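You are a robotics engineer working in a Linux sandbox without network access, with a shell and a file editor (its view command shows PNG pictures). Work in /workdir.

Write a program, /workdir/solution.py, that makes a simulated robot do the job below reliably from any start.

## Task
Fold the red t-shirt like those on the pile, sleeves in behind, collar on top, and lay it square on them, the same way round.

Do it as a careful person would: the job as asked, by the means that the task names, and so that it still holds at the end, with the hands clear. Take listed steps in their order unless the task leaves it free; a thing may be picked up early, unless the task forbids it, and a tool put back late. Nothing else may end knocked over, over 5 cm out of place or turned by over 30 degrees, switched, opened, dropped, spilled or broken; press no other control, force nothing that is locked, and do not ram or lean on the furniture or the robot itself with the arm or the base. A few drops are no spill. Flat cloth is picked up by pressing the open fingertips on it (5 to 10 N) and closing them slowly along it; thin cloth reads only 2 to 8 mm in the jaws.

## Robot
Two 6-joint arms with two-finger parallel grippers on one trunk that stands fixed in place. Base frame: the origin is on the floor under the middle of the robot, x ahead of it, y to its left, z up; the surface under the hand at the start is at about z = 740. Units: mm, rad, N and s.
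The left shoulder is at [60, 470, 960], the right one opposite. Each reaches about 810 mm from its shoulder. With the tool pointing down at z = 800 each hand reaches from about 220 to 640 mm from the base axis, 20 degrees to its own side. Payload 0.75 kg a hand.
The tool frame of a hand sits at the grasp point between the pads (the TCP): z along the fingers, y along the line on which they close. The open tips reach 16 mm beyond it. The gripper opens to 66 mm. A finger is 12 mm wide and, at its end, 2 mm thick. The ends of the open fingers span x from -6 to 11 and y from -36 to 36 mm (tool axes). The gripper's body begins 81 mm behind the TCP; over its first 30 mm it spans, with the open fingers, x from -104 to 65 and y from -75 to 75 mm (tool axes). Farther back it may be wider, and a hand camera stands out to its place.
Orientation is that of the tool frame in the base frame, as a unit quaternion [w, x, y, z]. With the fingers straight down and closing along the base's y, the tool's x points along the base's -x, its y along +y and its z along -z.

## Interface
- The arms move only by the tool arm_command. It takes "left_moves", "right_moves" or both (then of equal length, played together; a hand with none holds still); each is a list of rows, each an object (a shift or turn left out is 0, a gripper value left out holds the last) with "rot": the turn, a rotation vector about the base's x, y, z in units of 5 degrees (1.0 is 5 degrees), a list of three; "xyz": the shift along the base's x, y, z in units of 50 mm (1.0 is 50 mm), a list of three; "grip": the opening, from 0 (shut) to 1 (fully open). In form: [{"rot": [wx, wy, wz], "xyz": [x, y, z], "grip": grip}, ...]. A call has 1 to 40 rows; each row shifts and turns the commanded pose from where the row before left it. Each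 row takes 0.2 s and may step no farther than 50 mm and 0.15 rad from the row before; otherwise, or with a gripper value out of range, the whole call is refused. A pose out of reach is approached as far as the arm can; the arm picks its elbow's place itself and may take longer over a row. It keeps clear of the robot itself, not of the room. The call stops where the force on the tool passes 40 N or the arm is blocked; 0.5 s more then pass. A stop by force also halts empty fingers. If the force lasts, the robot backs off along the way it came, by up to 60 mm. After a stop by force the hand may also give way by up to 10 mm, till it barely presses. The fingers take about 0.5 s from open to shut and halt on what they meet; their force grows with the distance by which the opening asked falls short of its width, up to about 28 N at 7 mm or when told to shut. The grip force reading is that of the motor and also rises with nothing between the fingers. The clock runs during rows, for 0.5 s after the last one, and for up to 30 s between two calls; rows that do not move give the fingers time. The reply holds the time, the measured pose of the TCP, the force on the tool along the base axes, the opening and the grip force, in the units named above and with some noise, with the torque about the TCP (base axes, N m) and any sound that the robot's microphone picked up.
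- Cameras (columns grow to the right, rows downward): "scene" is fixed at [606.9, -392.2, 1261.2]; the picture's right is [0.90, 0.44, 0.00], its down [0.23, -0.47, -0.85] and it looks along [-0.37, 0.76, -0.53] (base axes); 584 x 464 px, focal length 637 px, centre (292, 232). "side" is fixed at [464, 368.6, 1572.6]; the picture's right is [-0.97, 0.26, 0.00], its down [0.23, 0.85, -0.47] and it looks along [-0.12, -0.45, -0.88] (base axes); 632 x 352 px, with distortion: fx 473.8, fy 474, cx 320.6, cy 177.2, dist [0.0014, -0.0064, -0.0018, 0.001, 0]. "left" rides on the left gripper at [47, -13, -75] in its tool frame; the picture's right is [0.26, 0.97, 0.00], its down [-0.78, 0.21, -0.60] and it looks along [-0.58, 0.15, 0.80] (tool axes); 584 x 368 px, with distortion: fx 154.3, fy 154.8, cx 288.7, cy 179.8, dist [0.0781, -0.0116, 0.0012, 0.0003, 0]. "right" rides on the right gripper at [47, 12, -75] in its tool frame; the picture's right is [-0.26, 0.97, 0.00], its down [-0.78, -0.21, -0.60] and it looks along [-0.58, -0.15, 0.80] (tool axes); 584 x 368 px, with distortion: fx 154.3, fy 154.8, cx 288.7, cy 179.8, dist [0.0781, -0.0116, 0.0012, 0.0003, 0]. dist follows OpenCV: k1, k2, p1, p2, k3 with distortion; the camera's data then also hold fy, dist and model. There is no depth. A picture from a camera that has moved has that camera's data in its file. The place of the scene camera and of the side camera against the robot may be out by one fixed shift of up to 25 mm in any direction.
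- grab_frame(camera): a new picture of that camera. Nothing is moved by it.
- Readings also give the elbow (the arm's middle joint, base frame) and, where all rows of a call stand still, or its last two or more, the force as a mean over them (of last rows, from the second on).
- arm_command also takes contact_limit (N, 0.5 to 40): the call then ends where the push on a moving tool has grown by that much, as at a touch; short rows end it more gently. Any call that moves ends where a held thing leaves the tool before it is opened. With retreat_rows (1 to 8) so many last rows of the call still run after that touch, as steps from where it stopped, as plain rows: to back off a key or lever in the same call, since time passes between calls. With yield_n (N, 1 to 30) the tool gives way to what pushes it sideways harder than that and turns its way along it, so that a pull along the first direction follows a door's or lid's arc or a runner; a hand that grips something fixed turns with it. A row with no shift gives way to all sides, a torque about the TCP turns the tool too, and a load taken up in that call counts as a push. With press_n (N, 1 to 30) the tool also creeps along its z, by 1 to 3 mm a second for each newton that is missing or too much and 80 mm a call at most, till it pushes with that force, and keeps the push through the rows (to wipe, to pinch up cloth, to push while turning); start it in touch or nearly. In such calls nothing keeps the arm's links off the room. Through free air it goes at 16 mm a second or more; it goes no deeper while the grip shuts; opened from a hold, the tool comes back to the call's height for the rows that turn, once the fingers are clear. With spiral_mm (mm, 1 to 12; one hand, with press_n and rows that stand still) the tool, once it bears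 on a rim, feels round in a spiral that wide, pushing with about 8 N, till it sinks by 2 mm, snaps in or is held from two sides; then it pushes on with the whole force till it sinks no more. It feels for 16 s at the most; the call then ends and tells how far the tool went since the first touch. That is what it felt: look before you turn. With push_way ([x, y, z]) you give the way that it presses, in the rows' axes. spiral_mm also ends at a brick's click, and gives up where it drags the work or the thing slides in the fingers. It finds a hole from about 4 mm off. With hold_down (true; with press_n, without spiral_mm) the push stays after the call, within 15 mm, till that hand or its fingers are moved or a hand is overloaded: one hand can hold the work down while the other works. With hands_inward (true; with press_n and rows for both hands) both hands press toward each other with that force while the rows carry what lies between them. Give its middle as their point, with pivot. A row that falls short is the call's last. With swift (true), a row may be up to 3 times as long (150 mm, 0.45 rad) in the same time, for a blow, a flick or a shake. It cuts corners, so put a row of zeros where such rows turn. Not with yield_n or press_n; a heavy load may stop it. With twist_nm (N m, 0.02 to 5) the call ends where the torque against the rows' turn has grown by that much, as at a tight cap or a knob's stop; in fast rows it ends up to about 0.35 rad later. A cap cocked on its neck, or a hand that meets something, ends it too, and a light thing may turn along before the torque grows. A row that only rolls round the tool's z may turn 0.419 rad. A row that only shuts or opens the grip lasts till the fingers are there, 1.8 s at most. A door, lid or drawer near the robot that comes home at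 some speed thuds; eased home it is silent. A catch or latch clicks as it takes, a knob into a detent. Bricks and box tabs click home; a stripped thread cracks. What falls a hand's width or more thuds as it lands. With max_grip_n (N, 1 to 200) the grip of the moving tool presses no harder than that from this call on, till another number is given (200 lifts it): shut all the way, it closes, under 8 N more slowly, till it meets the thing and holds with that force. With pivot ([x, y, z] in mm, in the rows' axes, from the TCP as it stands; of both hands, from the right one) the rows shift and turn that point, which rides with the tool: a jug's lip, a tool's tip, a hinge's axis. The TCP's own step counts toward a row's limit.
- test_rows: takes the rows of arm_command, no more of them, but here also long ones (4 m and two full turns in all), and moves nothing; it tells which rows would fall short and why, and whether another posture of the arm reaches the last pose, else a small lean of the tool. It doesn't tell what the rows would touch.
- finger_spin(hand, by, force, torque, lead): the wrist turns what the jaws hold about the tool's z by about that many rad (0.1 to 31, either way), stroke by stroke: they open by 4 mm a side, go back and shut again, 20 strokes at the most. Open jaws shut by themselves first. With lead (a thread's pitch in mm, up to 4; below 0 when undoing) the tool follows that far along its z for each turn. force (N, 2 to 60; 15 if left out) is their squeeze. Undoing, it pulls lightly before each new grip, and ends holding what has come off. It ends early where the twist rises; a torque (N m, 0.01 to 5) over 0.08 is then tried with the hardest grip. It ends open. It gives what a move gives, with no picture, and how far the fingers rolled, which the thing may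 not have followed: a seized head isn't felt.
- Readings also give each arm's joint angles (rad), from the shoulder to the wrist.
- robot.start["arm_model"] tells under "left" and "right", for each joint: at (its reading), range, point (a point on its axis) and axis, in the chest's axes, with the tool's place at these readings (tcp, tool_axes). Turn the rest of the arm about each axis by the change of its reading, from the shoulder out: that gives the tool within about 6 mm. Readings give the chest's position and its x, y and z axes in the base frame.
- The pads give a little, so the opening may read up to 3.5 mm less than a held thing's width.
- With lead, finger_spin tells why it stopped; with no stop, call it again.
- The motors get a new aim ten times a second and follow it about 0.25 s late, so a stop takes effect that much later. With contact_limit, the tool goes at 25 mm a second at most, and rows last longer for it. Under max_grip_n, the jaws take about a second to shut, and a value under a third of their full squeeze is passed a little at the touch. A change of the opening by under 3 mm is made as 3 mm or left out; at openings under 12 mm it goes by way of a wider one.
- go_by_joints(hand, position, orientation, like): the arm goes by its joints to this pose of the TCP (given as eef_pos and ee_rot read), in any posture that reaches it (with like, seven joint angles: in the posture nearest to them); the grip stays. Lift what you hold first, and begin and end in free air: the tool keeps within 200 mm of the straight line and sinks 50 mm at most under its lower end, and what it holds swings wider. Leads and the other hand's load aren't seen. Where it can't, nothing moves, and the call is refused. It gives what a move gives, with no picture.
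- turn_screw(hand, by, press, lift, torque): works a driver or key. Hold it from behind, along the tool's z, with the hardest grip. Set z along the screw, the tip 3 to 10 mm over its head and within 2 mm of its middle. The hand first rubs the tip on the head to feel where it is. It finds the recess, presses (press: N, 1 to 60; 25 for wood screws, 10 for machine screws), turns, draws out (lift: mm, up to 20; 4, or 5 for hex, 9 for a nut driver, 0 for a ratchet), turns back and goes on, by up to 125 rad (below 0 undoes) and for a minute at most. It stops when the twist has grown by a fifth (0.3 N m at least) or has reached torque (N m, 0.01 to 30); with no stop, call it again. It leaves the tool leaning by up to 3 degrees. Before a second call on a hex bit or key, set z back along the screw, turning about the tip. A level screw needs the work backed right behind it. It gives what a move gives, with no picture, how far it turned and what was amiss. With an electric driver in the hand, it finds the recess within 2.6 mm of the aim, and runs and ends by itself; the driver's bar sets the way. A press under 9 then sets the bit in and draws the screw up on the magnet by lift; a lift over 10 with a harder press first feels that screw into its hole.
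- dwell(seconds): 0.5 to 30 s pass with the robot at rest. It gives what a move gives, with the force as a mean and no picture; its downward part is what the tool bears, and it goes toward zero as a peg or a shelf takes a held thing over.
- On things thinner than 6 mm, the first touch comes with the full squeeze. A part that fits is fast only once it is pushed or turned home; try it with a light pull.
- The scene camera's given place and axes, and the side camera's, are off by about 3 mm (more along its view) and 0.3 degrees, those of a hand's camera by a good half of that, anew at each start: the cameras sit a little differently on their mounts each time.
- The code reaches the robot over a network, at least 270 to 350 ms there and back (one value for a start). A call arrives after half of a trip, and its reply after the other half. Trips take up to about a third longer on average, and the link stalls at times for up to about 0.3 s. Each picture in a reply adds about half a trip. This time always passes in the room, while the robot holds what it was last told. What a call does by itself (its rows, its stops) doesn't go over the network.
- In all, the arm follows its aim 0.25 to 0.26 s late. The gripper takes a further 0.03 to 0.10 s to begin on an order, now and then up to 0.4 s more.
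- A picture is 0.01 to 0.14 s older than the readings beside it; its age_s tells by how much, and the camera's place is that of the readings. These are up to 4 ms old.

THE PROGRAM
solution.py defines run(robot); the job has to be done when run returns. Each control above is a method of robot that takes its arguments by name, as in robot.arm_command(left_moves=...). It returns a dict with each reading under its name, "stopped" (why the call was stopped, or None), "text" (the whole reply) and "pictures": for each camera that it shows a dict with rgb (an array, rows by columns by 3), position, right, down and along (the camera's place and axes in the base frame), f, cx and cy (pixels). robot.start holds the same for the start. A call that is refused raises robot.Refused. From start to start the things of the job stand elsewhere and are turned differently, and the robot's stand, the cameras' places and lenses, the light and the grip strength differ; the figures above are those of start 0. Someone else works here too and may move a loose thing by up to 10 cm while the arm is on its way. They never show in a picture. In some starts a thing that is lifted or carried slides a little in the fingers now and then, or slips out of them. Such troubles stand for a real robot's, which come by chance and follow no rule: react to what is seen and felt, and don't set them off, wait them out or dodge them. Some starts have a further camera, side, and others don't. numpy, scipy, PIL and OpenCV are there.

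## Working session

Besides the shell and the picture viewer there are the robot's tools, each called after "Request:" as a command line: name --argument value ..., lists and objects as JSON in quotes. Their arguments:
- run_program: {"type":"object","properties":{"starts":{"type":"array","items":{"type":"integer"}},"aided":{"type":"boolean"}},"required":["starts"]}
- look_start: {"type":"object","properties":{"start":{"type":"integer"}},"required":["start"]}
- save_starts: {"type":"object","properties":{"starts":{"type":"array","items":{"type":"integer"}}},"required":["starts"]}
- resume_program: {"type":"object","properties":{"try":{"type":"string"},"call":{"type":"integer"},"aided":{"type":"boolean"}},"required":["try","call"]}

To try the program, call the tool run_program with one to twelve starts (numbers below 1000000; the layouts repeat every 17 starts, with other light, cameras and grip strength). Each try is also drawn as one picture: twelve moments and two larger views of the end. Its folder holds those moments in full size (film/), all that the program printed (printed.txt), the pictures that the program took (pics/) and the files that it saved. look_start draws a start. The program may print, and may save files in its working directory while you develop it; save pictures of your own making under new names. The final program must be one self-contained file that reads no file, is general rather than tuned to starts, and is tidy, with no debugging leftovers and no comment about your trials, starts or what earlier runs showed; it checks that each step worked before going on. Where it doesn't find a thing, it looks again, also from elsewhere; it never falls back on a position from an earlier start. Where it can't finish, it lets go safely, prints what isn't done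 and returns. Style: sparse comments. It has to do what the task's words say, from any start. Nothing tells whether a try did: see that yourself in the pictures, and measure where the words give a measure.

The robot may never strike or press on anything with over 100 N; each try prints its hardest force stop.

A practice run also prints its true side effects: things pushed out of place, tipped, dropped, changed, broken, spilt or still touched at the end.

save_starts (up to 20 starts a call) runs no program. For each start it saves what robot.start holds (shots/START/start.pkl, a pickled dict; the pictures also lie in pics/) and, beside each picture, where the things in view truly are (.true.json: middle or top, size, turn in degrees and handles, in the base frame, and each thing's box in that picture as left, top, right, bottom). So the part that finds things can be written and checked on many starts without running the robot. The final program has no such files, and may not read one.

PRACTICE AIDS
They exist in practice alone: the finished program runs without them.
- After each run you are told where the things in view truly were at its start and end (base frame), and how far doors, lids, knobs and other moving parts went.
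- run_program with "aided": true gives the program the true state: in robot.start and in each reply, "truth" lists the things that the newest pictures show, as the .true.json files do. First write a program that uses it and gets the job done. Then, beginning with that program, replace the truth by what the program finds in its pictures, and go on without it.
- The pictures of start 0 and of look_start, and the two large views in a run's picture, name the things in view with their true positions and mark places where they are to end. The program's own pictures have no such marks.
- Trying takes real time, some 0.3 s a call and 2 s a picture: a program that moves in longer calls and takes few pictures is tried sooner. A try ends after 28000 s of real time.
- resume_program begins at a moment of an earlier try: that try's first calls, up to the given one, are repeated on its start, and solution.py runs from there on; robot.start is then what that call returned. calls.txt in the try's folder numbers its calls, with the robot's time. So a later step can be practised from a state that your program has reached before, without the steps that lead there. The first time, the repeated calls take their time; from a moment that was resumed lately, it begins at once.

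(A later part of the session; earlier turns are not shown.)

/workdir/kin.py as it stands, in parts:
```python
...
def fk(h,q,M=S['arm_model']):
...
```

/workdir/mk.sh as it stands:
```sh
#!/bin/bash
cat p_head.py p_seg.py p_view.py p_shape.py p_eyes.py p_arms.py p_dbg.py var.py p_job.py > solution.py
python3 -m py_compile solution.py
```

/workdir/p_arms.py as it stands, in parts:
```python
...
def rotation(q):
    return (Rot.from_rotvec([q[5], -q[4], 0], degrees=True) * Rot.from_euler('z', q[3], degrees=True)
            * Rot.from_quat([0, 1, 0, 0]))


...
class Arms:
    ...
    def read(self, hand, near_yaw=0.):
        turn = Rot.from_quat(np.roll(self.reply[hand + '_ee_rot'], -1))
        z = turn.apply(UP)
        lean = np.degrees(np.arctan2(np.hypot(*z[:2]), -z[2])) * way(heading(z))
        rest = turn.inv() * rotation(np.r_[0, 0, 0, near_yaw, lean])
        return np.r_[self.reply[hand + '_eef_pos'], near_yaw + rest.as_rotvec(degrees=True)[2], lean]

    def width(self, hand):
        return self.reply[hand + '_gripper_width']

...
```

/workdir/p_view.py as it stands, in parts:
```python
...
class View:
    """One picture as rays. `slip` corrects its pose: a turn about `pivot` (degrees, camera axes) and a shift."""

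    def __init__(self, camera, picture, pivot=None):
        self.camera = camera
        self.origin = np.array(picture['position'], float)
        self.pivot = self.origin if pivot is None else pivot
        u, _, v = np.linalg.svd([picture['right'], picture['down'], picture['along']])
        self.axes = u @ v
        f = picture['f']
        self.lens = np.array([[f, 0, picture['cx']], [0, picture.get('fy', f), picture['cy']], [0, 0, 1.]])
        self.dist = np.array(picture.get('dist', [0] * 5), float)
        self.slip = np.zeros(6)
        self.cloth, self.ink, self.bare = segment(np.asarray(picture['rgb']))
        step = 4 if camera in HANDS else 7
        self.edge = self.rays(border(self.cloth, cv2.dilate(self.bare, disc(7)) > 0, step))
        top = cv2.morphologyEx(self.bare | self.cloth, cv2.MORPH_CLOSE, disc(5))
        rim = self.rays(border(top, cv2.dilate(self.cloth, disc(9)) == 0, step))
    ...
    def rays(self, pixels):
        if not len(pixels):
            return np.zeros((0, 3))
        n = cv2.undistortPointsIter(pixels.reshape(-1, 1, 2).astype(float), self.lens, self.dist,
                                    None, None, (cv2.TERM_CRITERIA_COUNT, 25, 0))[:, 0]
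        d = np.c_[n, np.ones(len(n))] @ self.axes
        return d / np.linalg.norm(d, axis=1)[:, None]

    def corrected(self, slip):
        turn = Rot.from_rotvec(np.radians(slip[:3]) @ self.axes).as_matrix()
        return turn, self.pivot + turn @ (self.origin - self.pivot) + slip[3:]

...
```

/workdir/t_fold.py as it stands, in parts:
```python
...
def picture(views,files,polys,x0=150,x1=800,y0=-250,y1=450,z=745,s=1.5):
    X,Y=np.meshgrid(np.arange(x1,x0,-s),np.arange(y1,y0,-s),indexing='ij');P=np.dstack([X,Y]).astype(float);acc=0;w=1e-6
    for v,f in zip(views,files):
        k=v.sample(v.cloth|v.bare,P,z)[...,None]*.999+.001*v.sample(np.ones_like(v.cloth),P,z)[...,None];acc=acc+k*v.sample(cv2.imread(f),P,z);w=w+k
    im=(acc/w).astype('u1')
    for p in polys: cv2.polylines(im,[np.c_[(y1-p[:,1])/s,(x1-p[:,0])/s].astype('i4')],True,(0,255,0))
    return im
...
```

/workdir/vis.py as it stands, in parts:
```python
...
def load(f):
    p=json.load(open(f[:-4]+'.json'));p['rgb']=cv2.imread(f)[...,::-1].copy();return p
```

View /workdir/v/a.png

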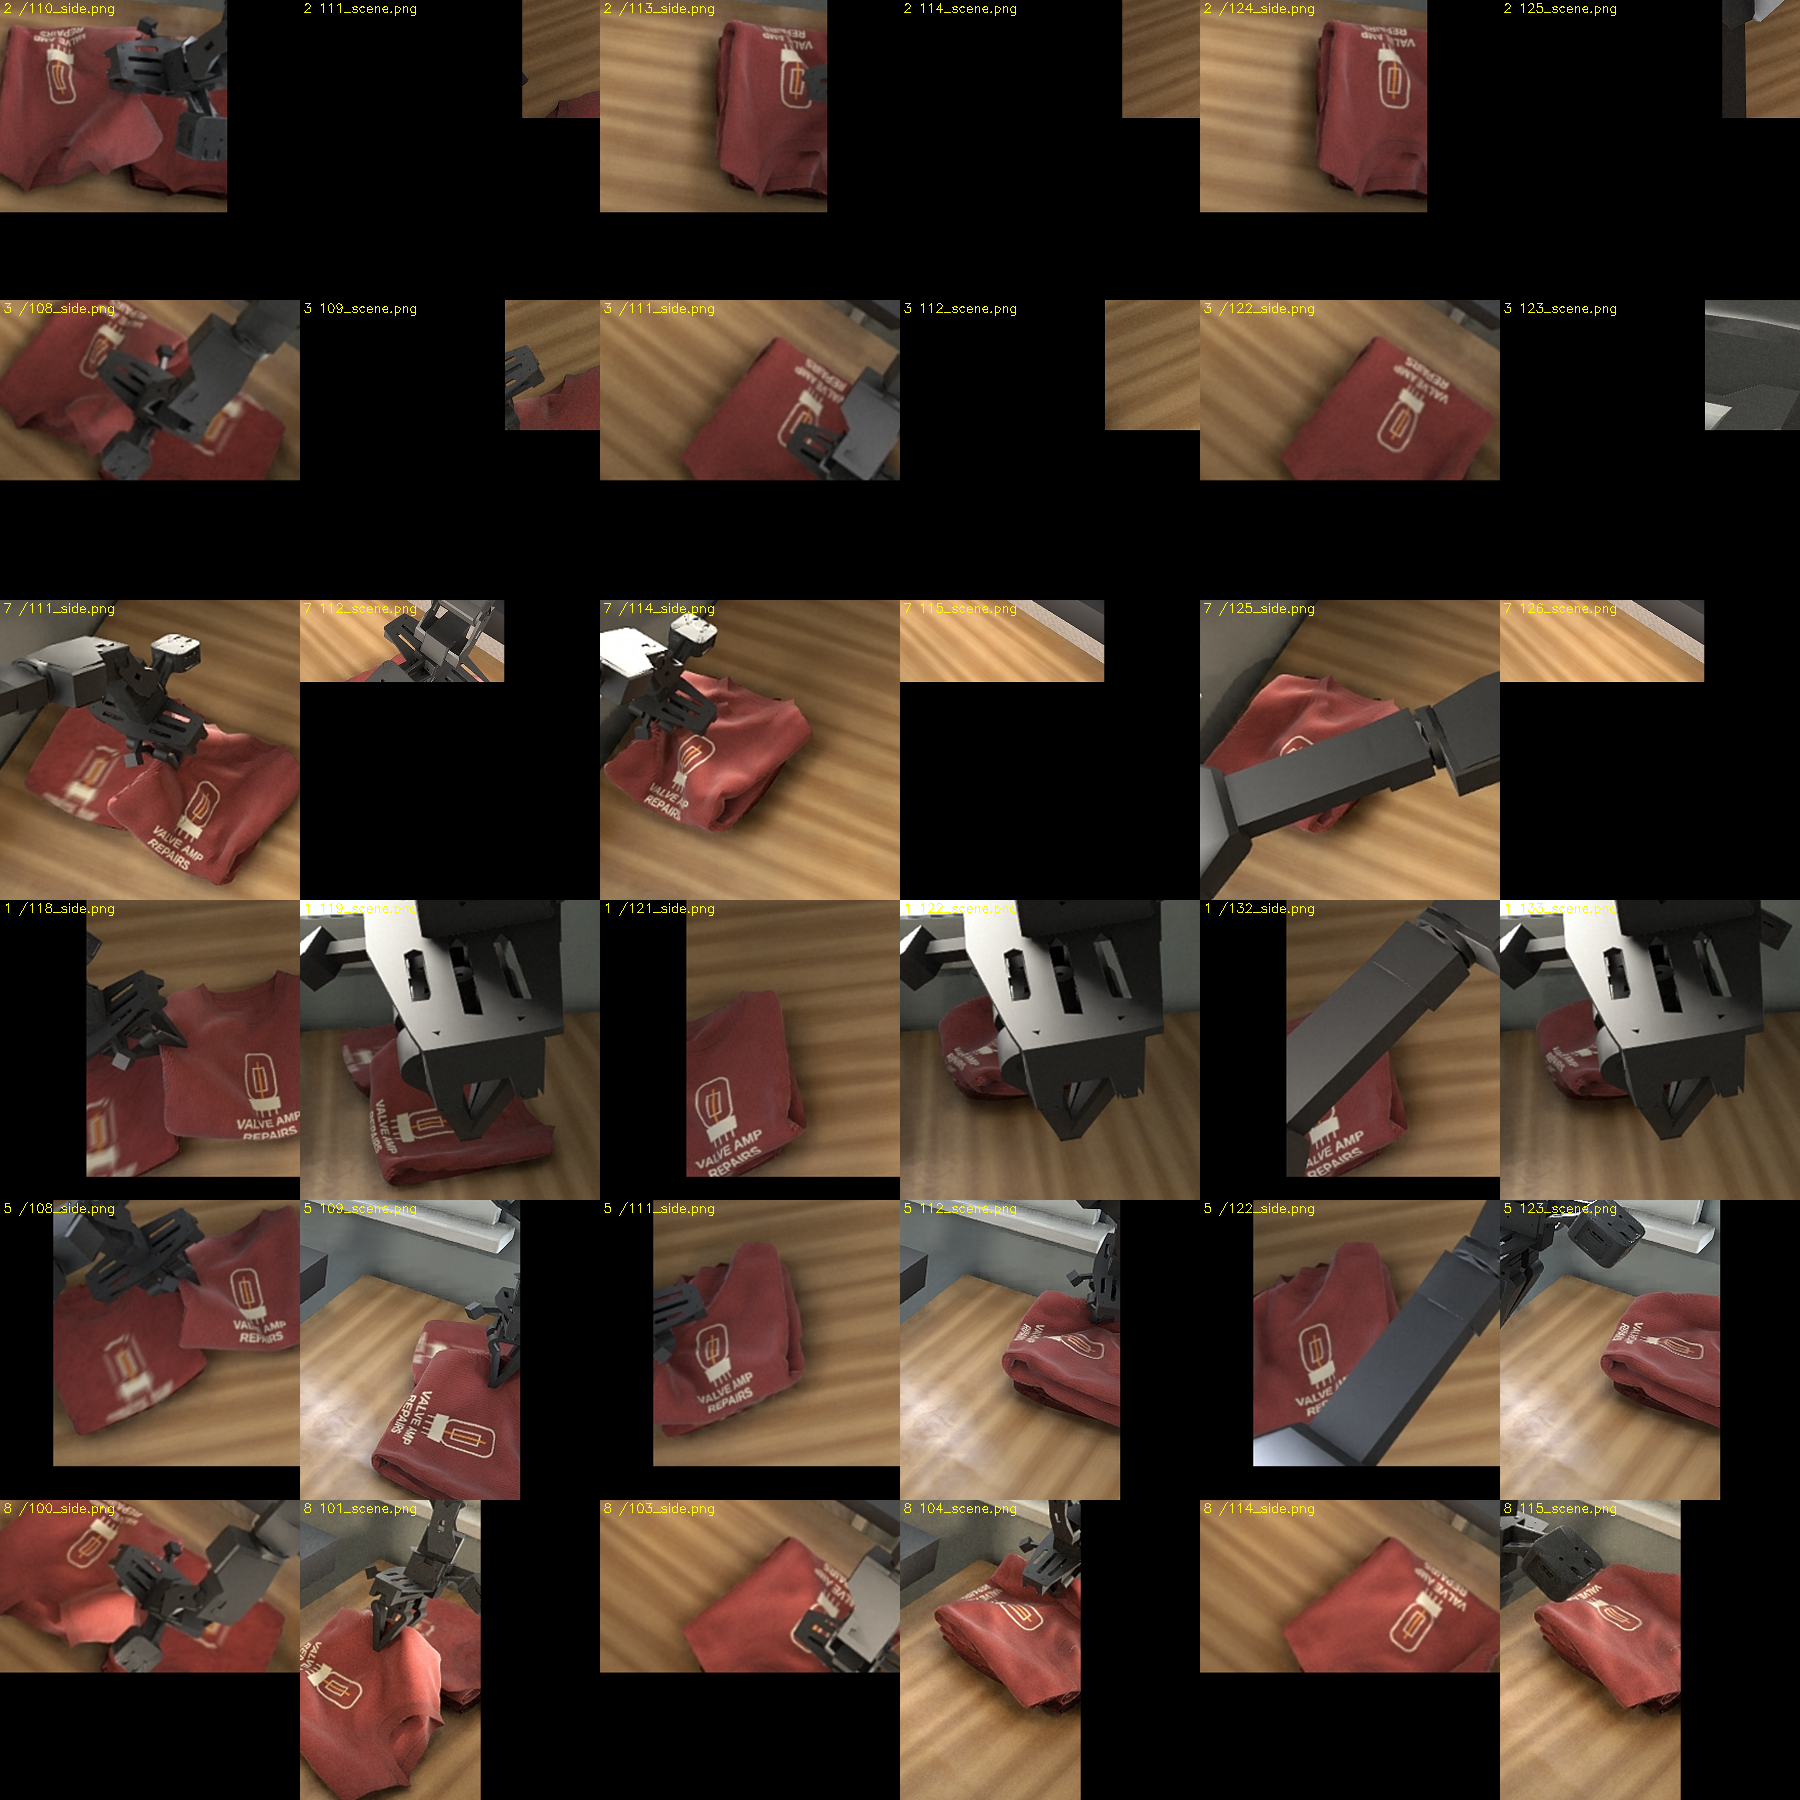

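```bash
cd /workdir; cat t_cal5.py; cat t_per.py; cat kin.py; ls runs/009_start3/pics | head -40; cat runs/009_start3/pics/004_left.json; head -5 runs/009_start3/calls.txt | cut -c1-400
```

```text
import pickle,numpy as np
from scipy.spatial.transform import Rotation as Rot
np.set_printoptions(suppress=True,precision=1,linewidth=200)
D=pickle.load(open('v/cal4.pkl','rb'))
def az(cam,p): return Rot.from_euler('z',np.arctan2(p[1]-(470 if cam=='left' else -470),p[0]-60)).as_matrix()
M={'tool':lambda c,r:r[1].as_matrix(),'base':lambda c,r:np.eye(3),'az':lambda c,r:az(c,r[4]),'j456':lambda c,r:np.array(r[3][4:7]).T,
   'preroll':lambda c,r:np.array([r[3][5],r[3][6],np.cross(r[3][5],r[3][6])]).T}
for n,m in M.items():
    res=[]
    for (d,c),rows in D.items():
        A=np.vstack([m(c,r) for r in rows]);b=np.concatenate([r[0] for r in rows]);x=np.linalg.lstsq(A,b,rcond=None)[0];res.append((b-A@x).reshape(-1,3))
    res=np.vstack(res);print(n,len(res),np.round(res.std(0),2).tolist(),np.percentile(np.linalg.norm(res,axis=1),[50,90,99]))
for k in [('runs/009_start0','left'),('runs/009_start12','left'),('runs/009_start4','right')]:
    for r in D[k][:12]: print(k[1],r[4],r[2],'j456',np.linalg.solve(M['j456'](k[1],r),r[0]),r[5])
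exec(''.join(open(f).read() for f in('p_head.py','p_seg.py','p_view.py','p_shape.py','p_eyes.py')))
from vis import load
import glob,sys,time,json,re
np.set_printoptions(suppress=True,precision=1,linewidth=200)
def view(f):
    cam=f.split('_')[-1][:-4];p=load(f);piv=None
    if cam in HANDS:
        s=-1 if cam=='left' else 1
        R=Rot.align_vectors([p['along'],p['right']],[[-.58,-.15*s,.8],[-.26*s,.97,0]])[0];piv=np.array(p['position'])+R.apply([-47,-12.5*s,91])
    return View(cam,p,piv)
def truepile(s):
    t=json.load(open(glob.glob(f'shots/{s%17}/pics/*side.true.json')[0]))['things']
    t=sorted([x for x in t if x['name'].startswith('folded')],key=lambda x:-x['centre'][2])
    return [np.r_[x['centre'][:2],wrap(x['yaw']+90)] for x in t]
if __name__=='__main__':
 for r,ss in((6,(7,11,16,6,10,15)),(7,(12,13,5,1,0,14))):
  for s in ss:
    t0=time.time();d=f'runs/{r:03d}_start{s}/pics/'
    V=[view(f) for c in HANDS for f in sorted(glob.glob(d+f'*_{c}.png'))[1:3]]+[view(d+'000_scene.png')]
    E=Eyes();E.calibrate(V);t1=time.time()
    sh,q=E.find_shirt(V,np.r_[500,200,0,0,[100.]*6],0,180,np.inf,True);t2=time.time()
    pl,q2=E.find_pile(V,shirt_outline(sh,0));tp=truepile(s)
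    print(s,E.table,'shirt',sh[:3]-[492.3,129.1,10.1],np.array(q)*100,'pile',pl[:3]-tp[0],pl[3:],np.array(q2)*100,'low',tp[1]-tp[0] if len(tp)>1 else '','t %.1f %.1f %.1f'%(t1-t0,t2-t1,time.time()-t2))
import numpy as np,pickle
from scipy.spatial.transform import Rotation as Rot
S=pickle.load(open('/workdir/shots/0/start.pkl','rb'))
def fk(h,q,M=S['arm_model']):
    m=M[h];R=np.eye(3);t=np.zeros(3);J=[];pts=[]
    for i in range(7):
        a=np.array(m['axis'][i]);p=np.array(m['point'][i])+[0,0,960]
        J.append((R@a,R@p+t))
        if i==2: continue
        Ri=Rot.from_rotvec(a/np.linalg.norm(a)*(q[i]-m['at'][i])).as_matrix()
        t=t+R@(p-Ri@p);R=R@Ri
    P=R@(np.array(m['tcp'])+[0,0,960])+t
    return P,Rot.from_matrix(R@np.array(m['tool_axes']).T),J
def ik(h,P,R,q):
    q=np.array(q,float);rg=np.array(S['arm_model'][h]['range'])
    for it in range(60):
        p,r,J=fk(h,q);e=np.r_[P-p,200*(R*r.inv()).as_rotvec()]
        if np.linalg.norm(e)<.05:break
        A=np.array([np.r_[np.cross(a,p-o),200*a] for a,o in J]).T
        d=A.T@np.linalg.solve(A@A.T+100*np.eye(6),e);d*=min(1,.3/max(1e-9,np.abs(d).max()))
        q=np.clip(q+d,rg[:,0],rg[:,1])
    return q,np.linalg.norm(e)
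BODY=np.array([[x,y,z] for x in(-104,-20,65) for y in(-75,0,75) for z in(-81,-111)]+[[60,0,-68],[-150,0,-130]],float)
class Fake:
    "kinematic stand-in for the robot: reports reach, joint and clearance trouble"
    class Refused(Exception):pass
    def __init__(s,start=S,verbose=True):
        s.start=dict(start);s.v=verbose
        s.q={h:np.array(start[h+'_joint angles']) for h in('left','right')}
        s.c={h:(np.array(start[h+'_eef_pos']),Rot.from_quat(np.roll(start[h+'_ee_rot'],-1))) for h in s.q}
        s.t=0;s.st=dict(start)
    def arm_command(s,left_moves=None,right_moves=None,**kw):
        n=0
        for h,rows in(('left',left_moves),('right',right_moves)):
            if not rows:continue
            n=len(rows);assert n<=40
            worst=0;dq=0;clear=1e9;reach=0;qs=[]
            for r in rows:
                d=np.array(r.get('xyz',[0,0,0]))*50;w=np.radians(np.array(r.get('rot',[0,0,0]))*5)
                k=3 if kw.get('swift') else 1
                assert np.linalg.norm(d)<=50*k and np.linalg.norm(w)<=.15*k,(d,w)
                p,R=s.c[h];p=p+d;R=Rot.from_rotvec(w)*R;s.c[h]=(p,R)
                q,e=ik(h,p,R,s.q[h]);dq=max(dq,np.abs(q-s.q[h]).max());s.q[h]=q;worst=max(worst,e);qs.append(q)
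                B=R.apply(BODY)+p
                clear=min(clear,np.maximum(B[:,0]-180,B[:,2]-833).min(),(B[:,2]-742).min(),(740-B[:,1]).min(),(865-B[:,0]).min())
                J=fk(h,q)[2];reach=max(reach,np.linalg.norm(J[5][1]-J[1][1]))
            qs=np.array(qs)
            if s.v:print(f'   [{h}] rows {n} ikerr {worst:.1f} dq {dq:.2f} clear {clear:.0f} reach {reach:.0f} q4 {qs[:,4].min():.2f}..{qs[:,4].max():.2f} q5 {qs[:,5].min():.2f}..{qs[:,5].max():.2f} q6 {qs[:,6].min():.2f}..{qs[:,6].max():.2f}','!!!!' if worst>1 or clear<12 or dq>.4 else '')
            s.st[h+'_eef_pos']=list(np.round(s.c[h][0],1));s.st[h+'_ee_rot']=list(np.roll(s.c[h][1].as_quat(),1));s.st[h+'_joint angles']=list(s.q[h])
        s.t+=n*.2+.85;s.st['clock']=round(s.t,1)
        return dict(s.st)
    def grab_frame(s,camera): return dict(s.st)
    def dwell(s,seconds): return dict(s.st)
000_left.json
000_left.png
000_right.json
000_right.png
000_scene.json
000_scene.png
000_side.json
000_side.png
002_left.json
002_left.png
003_right.json
003_right.png
005_scene.json
005_scene.png
007_left.json
007_left.png
008_right.json
008_right.png
010_scene.json
010_scene.png
011_side.json
011_side.png
020_left.json
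020_left.png
021_right.json
021_right.png
022_scene.json
022_scene.png
023_side.json
023_side.png
043_left.json
043_left.png
044_right.json
044_right.png
045_scene.json
045_scene.png
046_side.json
046_side.png
059_left.json
059_left.png
1 4.3 s arm_command
2 4.7 s grab_frame
3 5.2 s grab_frame
4 5.7 s grab_frame
5 10.4 s arm_commandcat: runs/009_start3/pics/004_left.json: No such file or directory
```

```bash
cd /workdir; grep -v -e TRUTH runs/009_start3/log.txt | cut -c1-210 | sed 's/real=[0-9]* //; s/  */ /g' | head -80
```

```text
LAYOUT 3 {'scoop': (10, -7, -7, 50)} cams ['scene', 'right', 'left', 'side']
 shoot t=4.3 | l [ 450.8 520.3 1131.2] e[0.8 0.3 1.2] Fz -3.9 w 0.0 25.6 | r [ 403. -250. 1124.9] e[ 3. 0. -5.1] Fz -3.1 w 0.0 25.9
 shoot t=10.4 | l [ 435. 422.7 1124.3] e[ 5. 2.7 -5.7] Fz 3.0 w 0.0 26.0 | r [ 403.3 -250.2 1126.8] e[ 3.3 -0.2 -3.2] Fz -1.5 w 0.0 26.4
SHIRT survey 0 [492.8 129.8 9.6 0. 100. 100. 100. 100. 100. 100. ] [0.99, 0.99, 0.0] table [ 180.5 871.8 -194.9 745.3 -0.4]
PILE [409.9 571.1 -0.6 227.9 205.9] [0.95, 0.98]
 slide t=16.9 | l [596.8 251. 834.1] e[-7.5 0.9 4.1] Fz 0.0 w 53.2 0.0 | r [333. 37. 831.6] e[-2.2 -5.4 1.6] Fz 1.5 w 53.2 0.1
 slide t=18.8 | l [598.5 250.2 758.8] e[-5.8 0.1 8.8] Fz 2.7 w 53.2 0.0 | r [333.6 40.2 759.7] e[-1.6 -2.2 9.7] Fz 8.0 w 53.6 0.8
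 slide t=22.4 | l [336.7 201.5 758.6] e[-1.7 1.9 8.6] Fz 6.1 w 53.2 1.3 | r [508.3 -90.5 759.2] e[-5.4 1.2 9.2] Fz 7.0 w 52.8 0.1
 slide t=24.5 | l [327.5 205. 835.3] e[-10.9 5.4 -4.7] Fz -2.2 w 52.8 0.0 | r [505.6 -98.3 815.1] e[ -8.1 -6.6 -24.9] Fz -2.0 w 53.2 0.0
 shoot t=28.1 | l [ 423.2 417.2 1137.1] e[-6.8 -2.8 7.1] Fz -3.5 w 0.0 22.8 | r [ 404.1 -249.7 1121.9] e[ 4.1 0.3 -8.1] Fz -1.5 w 0.0 25.8
SHIRT look 0 [438.4 85.4 91.2 0. 100. 100. 100. 100. 100. 100. ] [0.99, 0.98, 0.0] table [ 180.5 871.8 -194.9 745.3 -0.4]
 pinch t=33.3 | l [337.7 293. 829.3] e[1.7 1.7 4.3] Fz 2.6 w 46.0 0.1 | r [ 334.3 -137.3 840.8] e[-5.7 -2.6 15.8] Fz 1.9 w 46.0 0.1
 pinch t=34.9 | l [338.8 291.5 758.1] e[2.8 0.2 8.1] Fz 14.1 w 45.6 0.0 | r [ 334.2 -137.1 766.3] e[-5.8 -2.4 16.3] Fz 2.1 w 46.0 0.1
 pinch t=43.2 | l [338.5 291.2 758.1] e[ 2.5 -0.1 8.1] Fz 9.3 w 3.0 33.6 | r [ 334.9 -136.2 758.7] e[-5.1 -1.5 8.7] Fz 8.4 w 0.0 2.7
 pinch t=44.6 | r [ 333.3 -136.9 758.8] e[-6.7 -2.2 0.8] Fz 5.1 w 11.8 0.1
 pinch t=46.2 | r [ 327.6 -142.3 782.1] e[-12.4 -7.6 -10.9] Fz -3.7 w 25.5 0.0
 pinch t=47.9 | r [ 327.9 -142.3 782.5] e[-12.1 -7.6 -10.5] Fz -1.9 w 55.5 0.0
 pinch t=49.5 | r [ 333.6 -136. 759.2] e[-6.4 -1.3 9.2] Fz 6.7 w 55.5 0.1
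 pinch t=57.6 | r [ 335.3 -135.5 758.6] e[-4.7 -0.8 8.6] Fz 9.3 w 4.6 10.6
 fold_side t=60.2 | l [482.8 296.2 939.2] e[-3.2 -0.5 1.2] Fz -1.3 w 3.0 33.1 | r [ 480.9 -137.3 939.3] e[-9.2 -0. 1.3] Fz -1.1 w 4.6 10.8
 fold_side t=63.0 | l [313.5 297.9 774.8] e[-2.5 2.8 -1.2] Fz -3.4 w 3.0 32.7 | r [ 312.3 -144.9 769.2] e[-7.8 -6. -6.8] Fz -3.4 w 4.6 11.1
 let_go t=65.2 | l [312.6 298. 774.5] e[-3.4 2.9 -2.5] Fz -2.4 w 26.2 0.0 | r [ 311.3 -145.9 769.2] e[-8.8 -7. -7.8] Fz -1.7 w 26.2 0.1
 let_go t=66.8 | l [309.9 299.6 841.2] e[-6.1 4.5 -5.8] Fz -3.1 w 26.2 0.1 | r [ 309.2 -148. 834.9] e[-10.9 -9.1 -12.1] Fz -3.3 w 26.2 0.1
 shoot t=70.3 | l [ 431.1 420.6 1132. ] e[1.1 0.6 2. ] Fz -4.1 w 0.0 23.9 | r [ 399. -250.9 1122.6] e[-1. -0.9 -7.4] Fz -3.1 w 0.0 23.0
SHIRT look 1 [386.3 86. 91.6 2.1 109.1 97.1 96.6 100. 100. 100. ] [0.99, 0.98, 0.0] table [ 180.5 871.8 -194.9 745.3 -0.4]
 pinch t=75.5 | l [474.6 298.8 828. ] e[-0.8 2.2 3. ] Fz 1.4 w 46.0 0.0 | r [ 483.9 -132.3 836.2] e[-8.6 -3.2 11.2] Fz 1.1 w 46.0 0.0
 pinch t=77.1 | l [478.4 297.7 758.2] e[3. 1.1 8.2] Fz 7.5 w 45.6 0.0 | r [ 485. -131.3 761.1] e[-7.5 -2.2 11.1] Fz 2.0 w 46.0 0.0
 pinch t=85.2 | l [478.9 297.4 757.8] e[3.5 0.8 7.8] Fz 8.7 w 3.4 27.1 | r [ 487.7 -130.5 759. ] e[-4.8 -1.4 9. ] Fz 7.7 w 7.2 3.8
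 fold_side t=87.9 | l [344. 295.3 934.3] e[ 3.6 0.2 -3.7] Fz -1.7 w 3.4 26.2 | r [ 353.7 -140. 928.4] e[-4.1 -1.5 -9.6] Fz -1.3 w 3.0 28.9
 fold_side t=90.5 | l [472.6 301.5 779.5] e[-2.7 0.9 3.5] Fz 0.8 w 3.4 26.2 | r [ 483.7 -134.5 778.2] e[-8.9 -1.4 2.2] Fz 1.4 w 3.0 29.1
 let_go t=92.6 | l [473.6 301.9 779.3] e[-1.7 1.3 2.3] Fz 1.9 w 25.5 0.1 | r [ 484. -136. 778.5] e[-8.6 -2.9 1.5] Fz 1.1 w 25.8 0.1
 let_go t=94.2 | l [469.6 304.2 833.5] e[ -5.7 3.6 -13.5] Fz -3.0 w 25.5 0.0 | r [ 482. -138.6 825.5] e[-10.6 -5.5 -21.5] Fz -3.4 w 25.8 0.1
 shoot t=97.7 | l [ 436.5 421.7 1123.6] e[ 6.5 1.7 -6.4] Fz -2.9 w 0.0 26.1 | r [ 402.3 -250. 1123. ] e[ 2.3 0. -7. ] Fz -3.0 w 0.0 25.3
SHIRT look 2 [402.4 80.8 90.3 4.9 108.9 100.4 103.4 97. 93.9 94.8] [0.98, 0.97, 0.0] table [ 180.5 871.8 -194.9 745.3 -0.4]
 slide t=105.0 | l [338.1 161.4 842. ] e[-3.9 0.8 12. ] Fz 2.0 w 33.1 0.1 | r [443.6 -34.5 839.4] e[-9.3 -5.6 9.4] Fz -0.4 w 33.1 0.0
 slide t=106.8 | l [338.2 160.7 762.4] e[-3.8 0.1 12.4] Fz 1.9 w 33.1 0.1 | r [445.4 -32.4 763.7] e[-7.5 -3.5 13.7] Fz 1.6 w 33.1 0.2
 slide t=110.6 | l [517.7 106.8 760.2] e[-4.8 3.3 10.2] Fz 5.6 w 33.1 0.1 | r [317.8 2.5 762.7] e[-6.6 -6.3 12.7] Fz 2.2 w 33.1 0.1
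 slide t=112.4 | l [512.8 110.2 817.6] e[ -9.7 6.7 -22.4] Fz -3.2 w 33.1 0.0 | r [314.3 -0.8 826.2] e[-10.1 -9.6 -13.8] Fz -3.1 w 33.1 0.0
 shoot t=116.3 | l [ 402.3 328.3 1147.6] e[ 2.3 -1.7 -2.4] Fz -3.6 w 0.0 26.3 | r [ 347.3 -166.4 1127.4] e[-2.7 3.6 -2.6] Fz -2.6 w 0.0 25.5
SHIRT look 2 [418.5 43.6 1.9 4.9 105.8 103.3 103.1 91.8 91.5 94.9] [0.87, 0.99, 0.0] table [ 180.5 871.8 -194.9 745.3 -0.4]
 shoot t=123.2 | l [ 426.8 419.8 1140.7] e[-3.2 -0.2 10.7] Fz 0.9 w 0.0 25.6 | r [ 397.4 -251.4 1138.7] e[-2.6 -1.4 8.7] Fz 0.4 w 0.0 25.8
SHIRT look 2 [418.2 42.2 2.2 5. 107.1 104.1 103.2 88.8 90.8 94.8] [0.97, 0.99, 0.0] table [ 180.5 871.8 -194.9 745.3 -0.4]
 pinch t=131.8 | l [423.4 116.6 823.7] e[-0.1 4. -1.3] Fz 1.7 w 52.1 0.2 | r [422.7 -18.8 828.8] e[-5.6 -4.6 3.8] Fz -0.1 w 51.7 0.1
 pinch t=133.4 | l [425.9 112.9 758.9] e[2.4 0.3 8.9] Fz 13.9 w 51.7 0.0 | r [425.1 -15.4 760.7] e[-3.2 -1.2 10.7] Fz 6.1 w 51.7 0.0
 pinch t=141.9 | l [424.7 113.6 759.3] e[1.2 1. 9.3] Fz 7.8 w 6.5 16.2 | r [424.8 -12.6 760.6] e[-3.5 1.6 10.6] Fz 8.4 w 4.6 33.0
 fold_across t=144.9 | l [ 582.3 107.5 1001.4] e[-2.7 2. -3.6] Fz -1.0 w 6.5 15.6 | r [577.4 -22.4 998.6] e[-7.6 3.1 -6.4] Fz -2.5 w 4.2 32.9
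 fold_across t=149.6 | l [296.3 108. 800. ] e[1.3 2.5 8. ] Fz 1.6 w 6.1 15.3 | r [292.5 -25.8 797.2] e[-2.5 -0.3 5.2] Fz 2.0 w 4.2 32.7
 let_go t=151.2 | l [294.6 109.8 798. ] e[-0.4 4.3 5. ] Fz 1.2 w 26.2 0.0 | r [290.8 -26.8 795.7] e[-4.2 -1.3 2.7] Fz 2.2 w 26.2 0.0
 let_go t=152.9 | l [292.4 113.8 852.1] e[ -2.6 8.3 -10.9] Fz -3.9 w 26.2 0.1 | r [287.3 -33.9 844.3] e[ -7.7 -8.4 -18.7] Fz -4.4 w 26.2 0.0
 shoot t=157.3 | l [ 400.5 331.5 1154.7] e[0.5 1.5 4.7] Fz -4.6 w 0.0 23.8 | r [ 349. -166.2 1121.6] e[-1. 3.8 -8.4] Fz -3.9 w 0.0 24.7
SHIRT look 3 [255.6 36.4 1.1 249.9 102.5 110.2 121.2 83.5 98.2 109.5] [0.98, 1.0, 0.0] (array([383.4, 45.9, 0.1]), np.float64(104.18289463833786)) table [ 180.5 871.8 -194.9 745.3 -0.4]
 shoot t=162.8 | l [ 410.4 540.1 1132.7] e[ 0.5 -1. 2.7] Fz -2.9 w 0.0 24.8
PILE [411.1 571.4 -0.7 224.7 206.1] [0.97, 0.98]
 scoop t=167.5 | l [381.6 133.1 843.4] e[-1.7 6.8 1.7] Fz 1.3 w 66.1 0.0
 scoop t=169.3 | l [384.5 129.9 762.7] e[1.2 3.6 7. ] Fz 1.9 w 66.1 0.2
 scoop t=172.9 | l [386.6 106.5 761.9] e[ 3.3 4.7 12. ] Fz 8.5 w 8.0 10.8
 stack t=177.8 | l [404.2 435.2 856.2] e[-5.3 -1.2 -1.8] Fz -3.9 w 7.6 9.7
 stack t=182.1 | l [410. 624.7 826.5] e[-1.8 -0.9 8.5] Fz 1.0 w 7.6 10.5
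 let_go t=184.7 | l [410. 625.4 826.8] e[-1.8 -0.2 7.8] Fz 0.5 w 32.7 0.0
 let_go t=186.4 | l [407.7 624.6 885.1] e[-4.1 -1. -3.9] Fz -3.6 w 32.7 0.1
 shoot t=189.6 | l [ 412.2 544.4 1137.7] e[1.1 3. 7.7] Fz -4.3 w 0.0 25.8
 shoot t=193.9 | l [ 425.2 459.8 1075.3] e[ 4.1 -1.6 -4.7] Fz 2.1 w 0.0 26.1
 trace_end t=197.7 | l [397.7 150.6 998.4] e[-2.3 0.6 -1.6] Fz -1.7 w 0.0 26.0
```

```bash
cd /workdir; python3 -c "
import kin,numpy as np
from scipy.spatial.transform import Rotation as Rot
for h in('left','right'):
  for q in ([.2,.1,0,1.2,.3,1.3,.7],[.2,.1,0,1.2,.3,1.3,-1.1]):
    P,R,J=kin.fk(h,q);print(h,R.inv().apply(J[6][0]).round(2),(R*Rot.from_euler('z',-q[6])).inv().apply(J[5][0]).round(2),(R*Rot.from_euler('z',q[6])).inv().apply(J[5][0]).round(2))
"; grep -h -A3 -B3 -i "stop\|force" runs/009_start9/log.txt runs/009_start12/log.txt | grep -v TRUTH | cut -c1-220
```

```text
left [-0.  0. -1.] [-0.99  0.17  0.  ] [-0.  1.  0.]
left [-0.  0. -1.] [ 0.81 -0.59 -0.  ] [-0.  1. -0.]
right [0. 0. 1.] [ 0.  1. -0.] [ 0.99  0.17 -0.  ]
right [0. 0. 1.] [0. 1. 0.] [-0.81 -0.59  0.  ]
PILE [383.7 559.3   0.1 226.  207.2] [0.97, 0.98]
  scoop        t=158.4 real=1338  | l [381.3 154.6 855.7] e[-9.4  2.1  1.6] Fz 1.0 w 65.8 0.0
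  scoop        t=160.2 real=1342  | l [385.  152.  775.3] e[-5.7 -0.5  7.2] Fz 5.3 w 65.7 0.1
  scoop        t=161.8 real=1346 stopped in row 4 (left hand): the force on the tool passed its limit at 40 N (the readings are from after the stop); the commanded pose is now the measured one | l [388.2 148.4 775.2] e[-
--
PILE [537.1 556.1   7.6 223.  206. ] [0.95, 0.98]
  scoop        t=211.0 real=1473  | l [395.9 146.2 859.7] e[-1.9  1.9  5.6] Fz 1.9 w 66.0 0.0
  scoop        t=212.8 real=1478  | l [394.8 144.8 772.6] e[-3.   0.5  4.5] Fz 1.0 w 66.0 0.0
  scoop        t=214.6 real=1490 stopped in row 4 (left hand): the force on the tool passed its limit at 40 N (the readings are from after the stop); the commanded pose is now the measured one | l [398.5 137.1 769.5] e[-
```

```bash
cd /workdir; cp p_job.py old_job_009.py; python3 - <<'E'
import re
s=open('p_view.py').read()
s=s.replace('''    """One picture as rays. `slip` corrects its pose: a turn about `pivot` (degrees, camera axes) and a shift."""

    def __init__(self, camera, picture, pivot=None):
        self.camera = camera
        self.origin = np.array(picture['position'], float)
        self.pivot = self.origin if pivot is None else pivot
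        u, _, v = np.linalg.svd([picture['right'], picture['down'], picture['along']])
        self.axes = u @ v
''','''    """One picture as rays. `slip` corrects its pose: a turn (degrees) about the mount's pivot and axes, and a shift."""

    def __init__(self, camera, picture, mount=None):
        self.camera = camera
        self.origin = np.array(picture['position'], float)
        u, _, v = np.linalg.svd([picture['right'], picture['down'], picture['along']])
        self.axes = u @ v
        self.pivot, self.mount_axes = mount or (self.origin, self.axes)
''').replace("np.radians(slip[:3]) @ self.axes)","np.radians(slip[:3]) @ self.mount_axes)")
open('p_view.py','w').write(s)
s=open('p_arms.py').read()
s=re.sub(r'    def settle\(self\):.*?\n\n(?=    def let_go)','',s,flags=re.S)
s=s.replace('''    def width(self, hand):''','''    def wrist(self, hand):
        """The TCP, and the axes of the link before the last joint: the readings' error is steady in these."""
        model = self.robot.start['arm_model'][hand]
        roll = self.reply[hand + '_joint angles'][-1] * np.sign(np.dot(model['axis'][-1], model['tool_axes'][2]))
        return self.read(hand)[:3], (rotation(self.read(hand)) * Rot.from_euler('z', -roll)).as_matrix().T

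    def width(self, hand):''')
open('p_arms.py','w').write(s)
E
python3 -c "
import pickle,numpy as np
for n in range(0,17,4):
  st=pickle.load(open(f'shots/{n}/start.pkl','rb'))
  print([np.dot(st['arm_model'][h]['axis'][-1],st['arm_model'][h]['tool_axes'][2]).round(2) for h in('left','right')])
"; cat vis.py mont.py | head -60; cat runs/009_start3/printed.txt | head -20
```

```text
[np.float64(-1.0), np.float64(1.0)]
[np.float64(-1.0), np.float64(1.0)]
[np.float64(-1.0), np.float64(1.0)]
[np.float64(-1.0), np.float64(1.0)]
[np.float64(-1.0), np.float64(1.0)]
import cv2,numpy as np,json,pickle
def proj(p,P):
    P=np.asarray(P,float); d=P-np.asarray(p['position'])
    x=d@np.asarray(p['right']);y=d@np.asarray(p['down']);z=d@np.asarray(p['along'])
    ok=z>1; z=np.where(ok,z,1); x=x/z;y=y/z
    if 'dist' in p:
        k1,k2,p1,p2,k3=p['dist']; r2=x*x+y*y; ok&=r2<5.5
        s=1+k1*r2+k2*r2**2+k3*r2**3
        x,y=x*s+2*p1*x*y+p2*(r2+2*x*x),y*s+p1*(r2+2*y*y)+2*p2*x*y
    u=p['f']*x+p['cx'];v=p.get('fy',p['f'])*y+p['cy']
    return np.where(ok,u,-1e4),np.where(ok,v,-1e4)
def top(p,z=742,x0=100,x1=900,y0=-300,y1=850,s=1.0,grid=True):
    xs=np.arange(x1,x0,-s);ys=np.arange(y1,y0,-s)
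    X,Y=np.meshgrid(xs,ys,indexing='ij')
    u,v=proj(p,np.stack([X,Y,np.full_like(X,z)],-1))
    im=cv2.remap(np.ascontiguousarray(p['rgb'][...,::-1]),u.astype('f4'),v.astype('f4'),cv2.INTER_CUBIC)
    if grid:
        g=im.copy()
        for x in range(int(np.ceil(x0/100))*100,int(x1),100):
            r=int((x1-x)/s);cv2.line(g,(0,r),(im.shape[1],r),(255,255,0),1);cv2.putText(im,str(x),(2,r-2),0,.4,(255,255,0));cv2.putText(g,str(x),(2,r-2),0,.4,(255,255,0))
        for y in range(int(np.ceil(y0/100))*100,int(y1),100):
            c=int((y1-y)/s);cv2.line(g,(c,0),(c,im.shape[0]),(255,255,0),1);cv2.putText(im,str(y),(c+2,im.shape[0]-4),0,.4,(255,255,0));cv2.putText(g,str(y),(c+2,im.shape[0]-4),0,.4,(255,255,0))
        im=cv2.addWeighted(im,.7,g,.3,0)
    return im
def load(f):
    p=json.load(open(f[:-4]+'.json'));p['rgb']=cv2.imread(f)[...,::-1].copy();return p
import sys,cv2,numpy as np
def mont(files,out,cols=3,w=584,labels=None):
    ims=[]
    for i,f in enumerate(files):
        im=cv2.imread(f) if isinstance(f,str) else f
        s=w/im.shape[1]; im=cv2.resize(im,None,fx=s,fy=s,interpolation=cv2.INTER_AREA if s<1 else cv2.INTER_CUBIC)
        l=labels[i] if labels else ('/'.join(f.split('/')[-3:]) if isinstance(f,str) else str(i))
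        cv2.putText(im,l,(3,12),0,0.42,(0,255,255),1)
        ims.append(im)
    h=max(i.shape[0] for i in ims)
    rows=(len(ims)+cols-1)//cols
    M=np.zeros((rows*h,cols*w,3),np.uint8)
    for k,im in enumerate(ims):
        M[k//cols*h:k//cols*h+im.shape[0],k%cols*w:k%cols*w+im.shape[1]]=im[:,:w]
    cv2.imwrite(out,M)
if __name__=='__main__':
    mont(sys.argv[4:],sys.argv[1],int(sys.argv[2]),int(sys.argv[3]))
```

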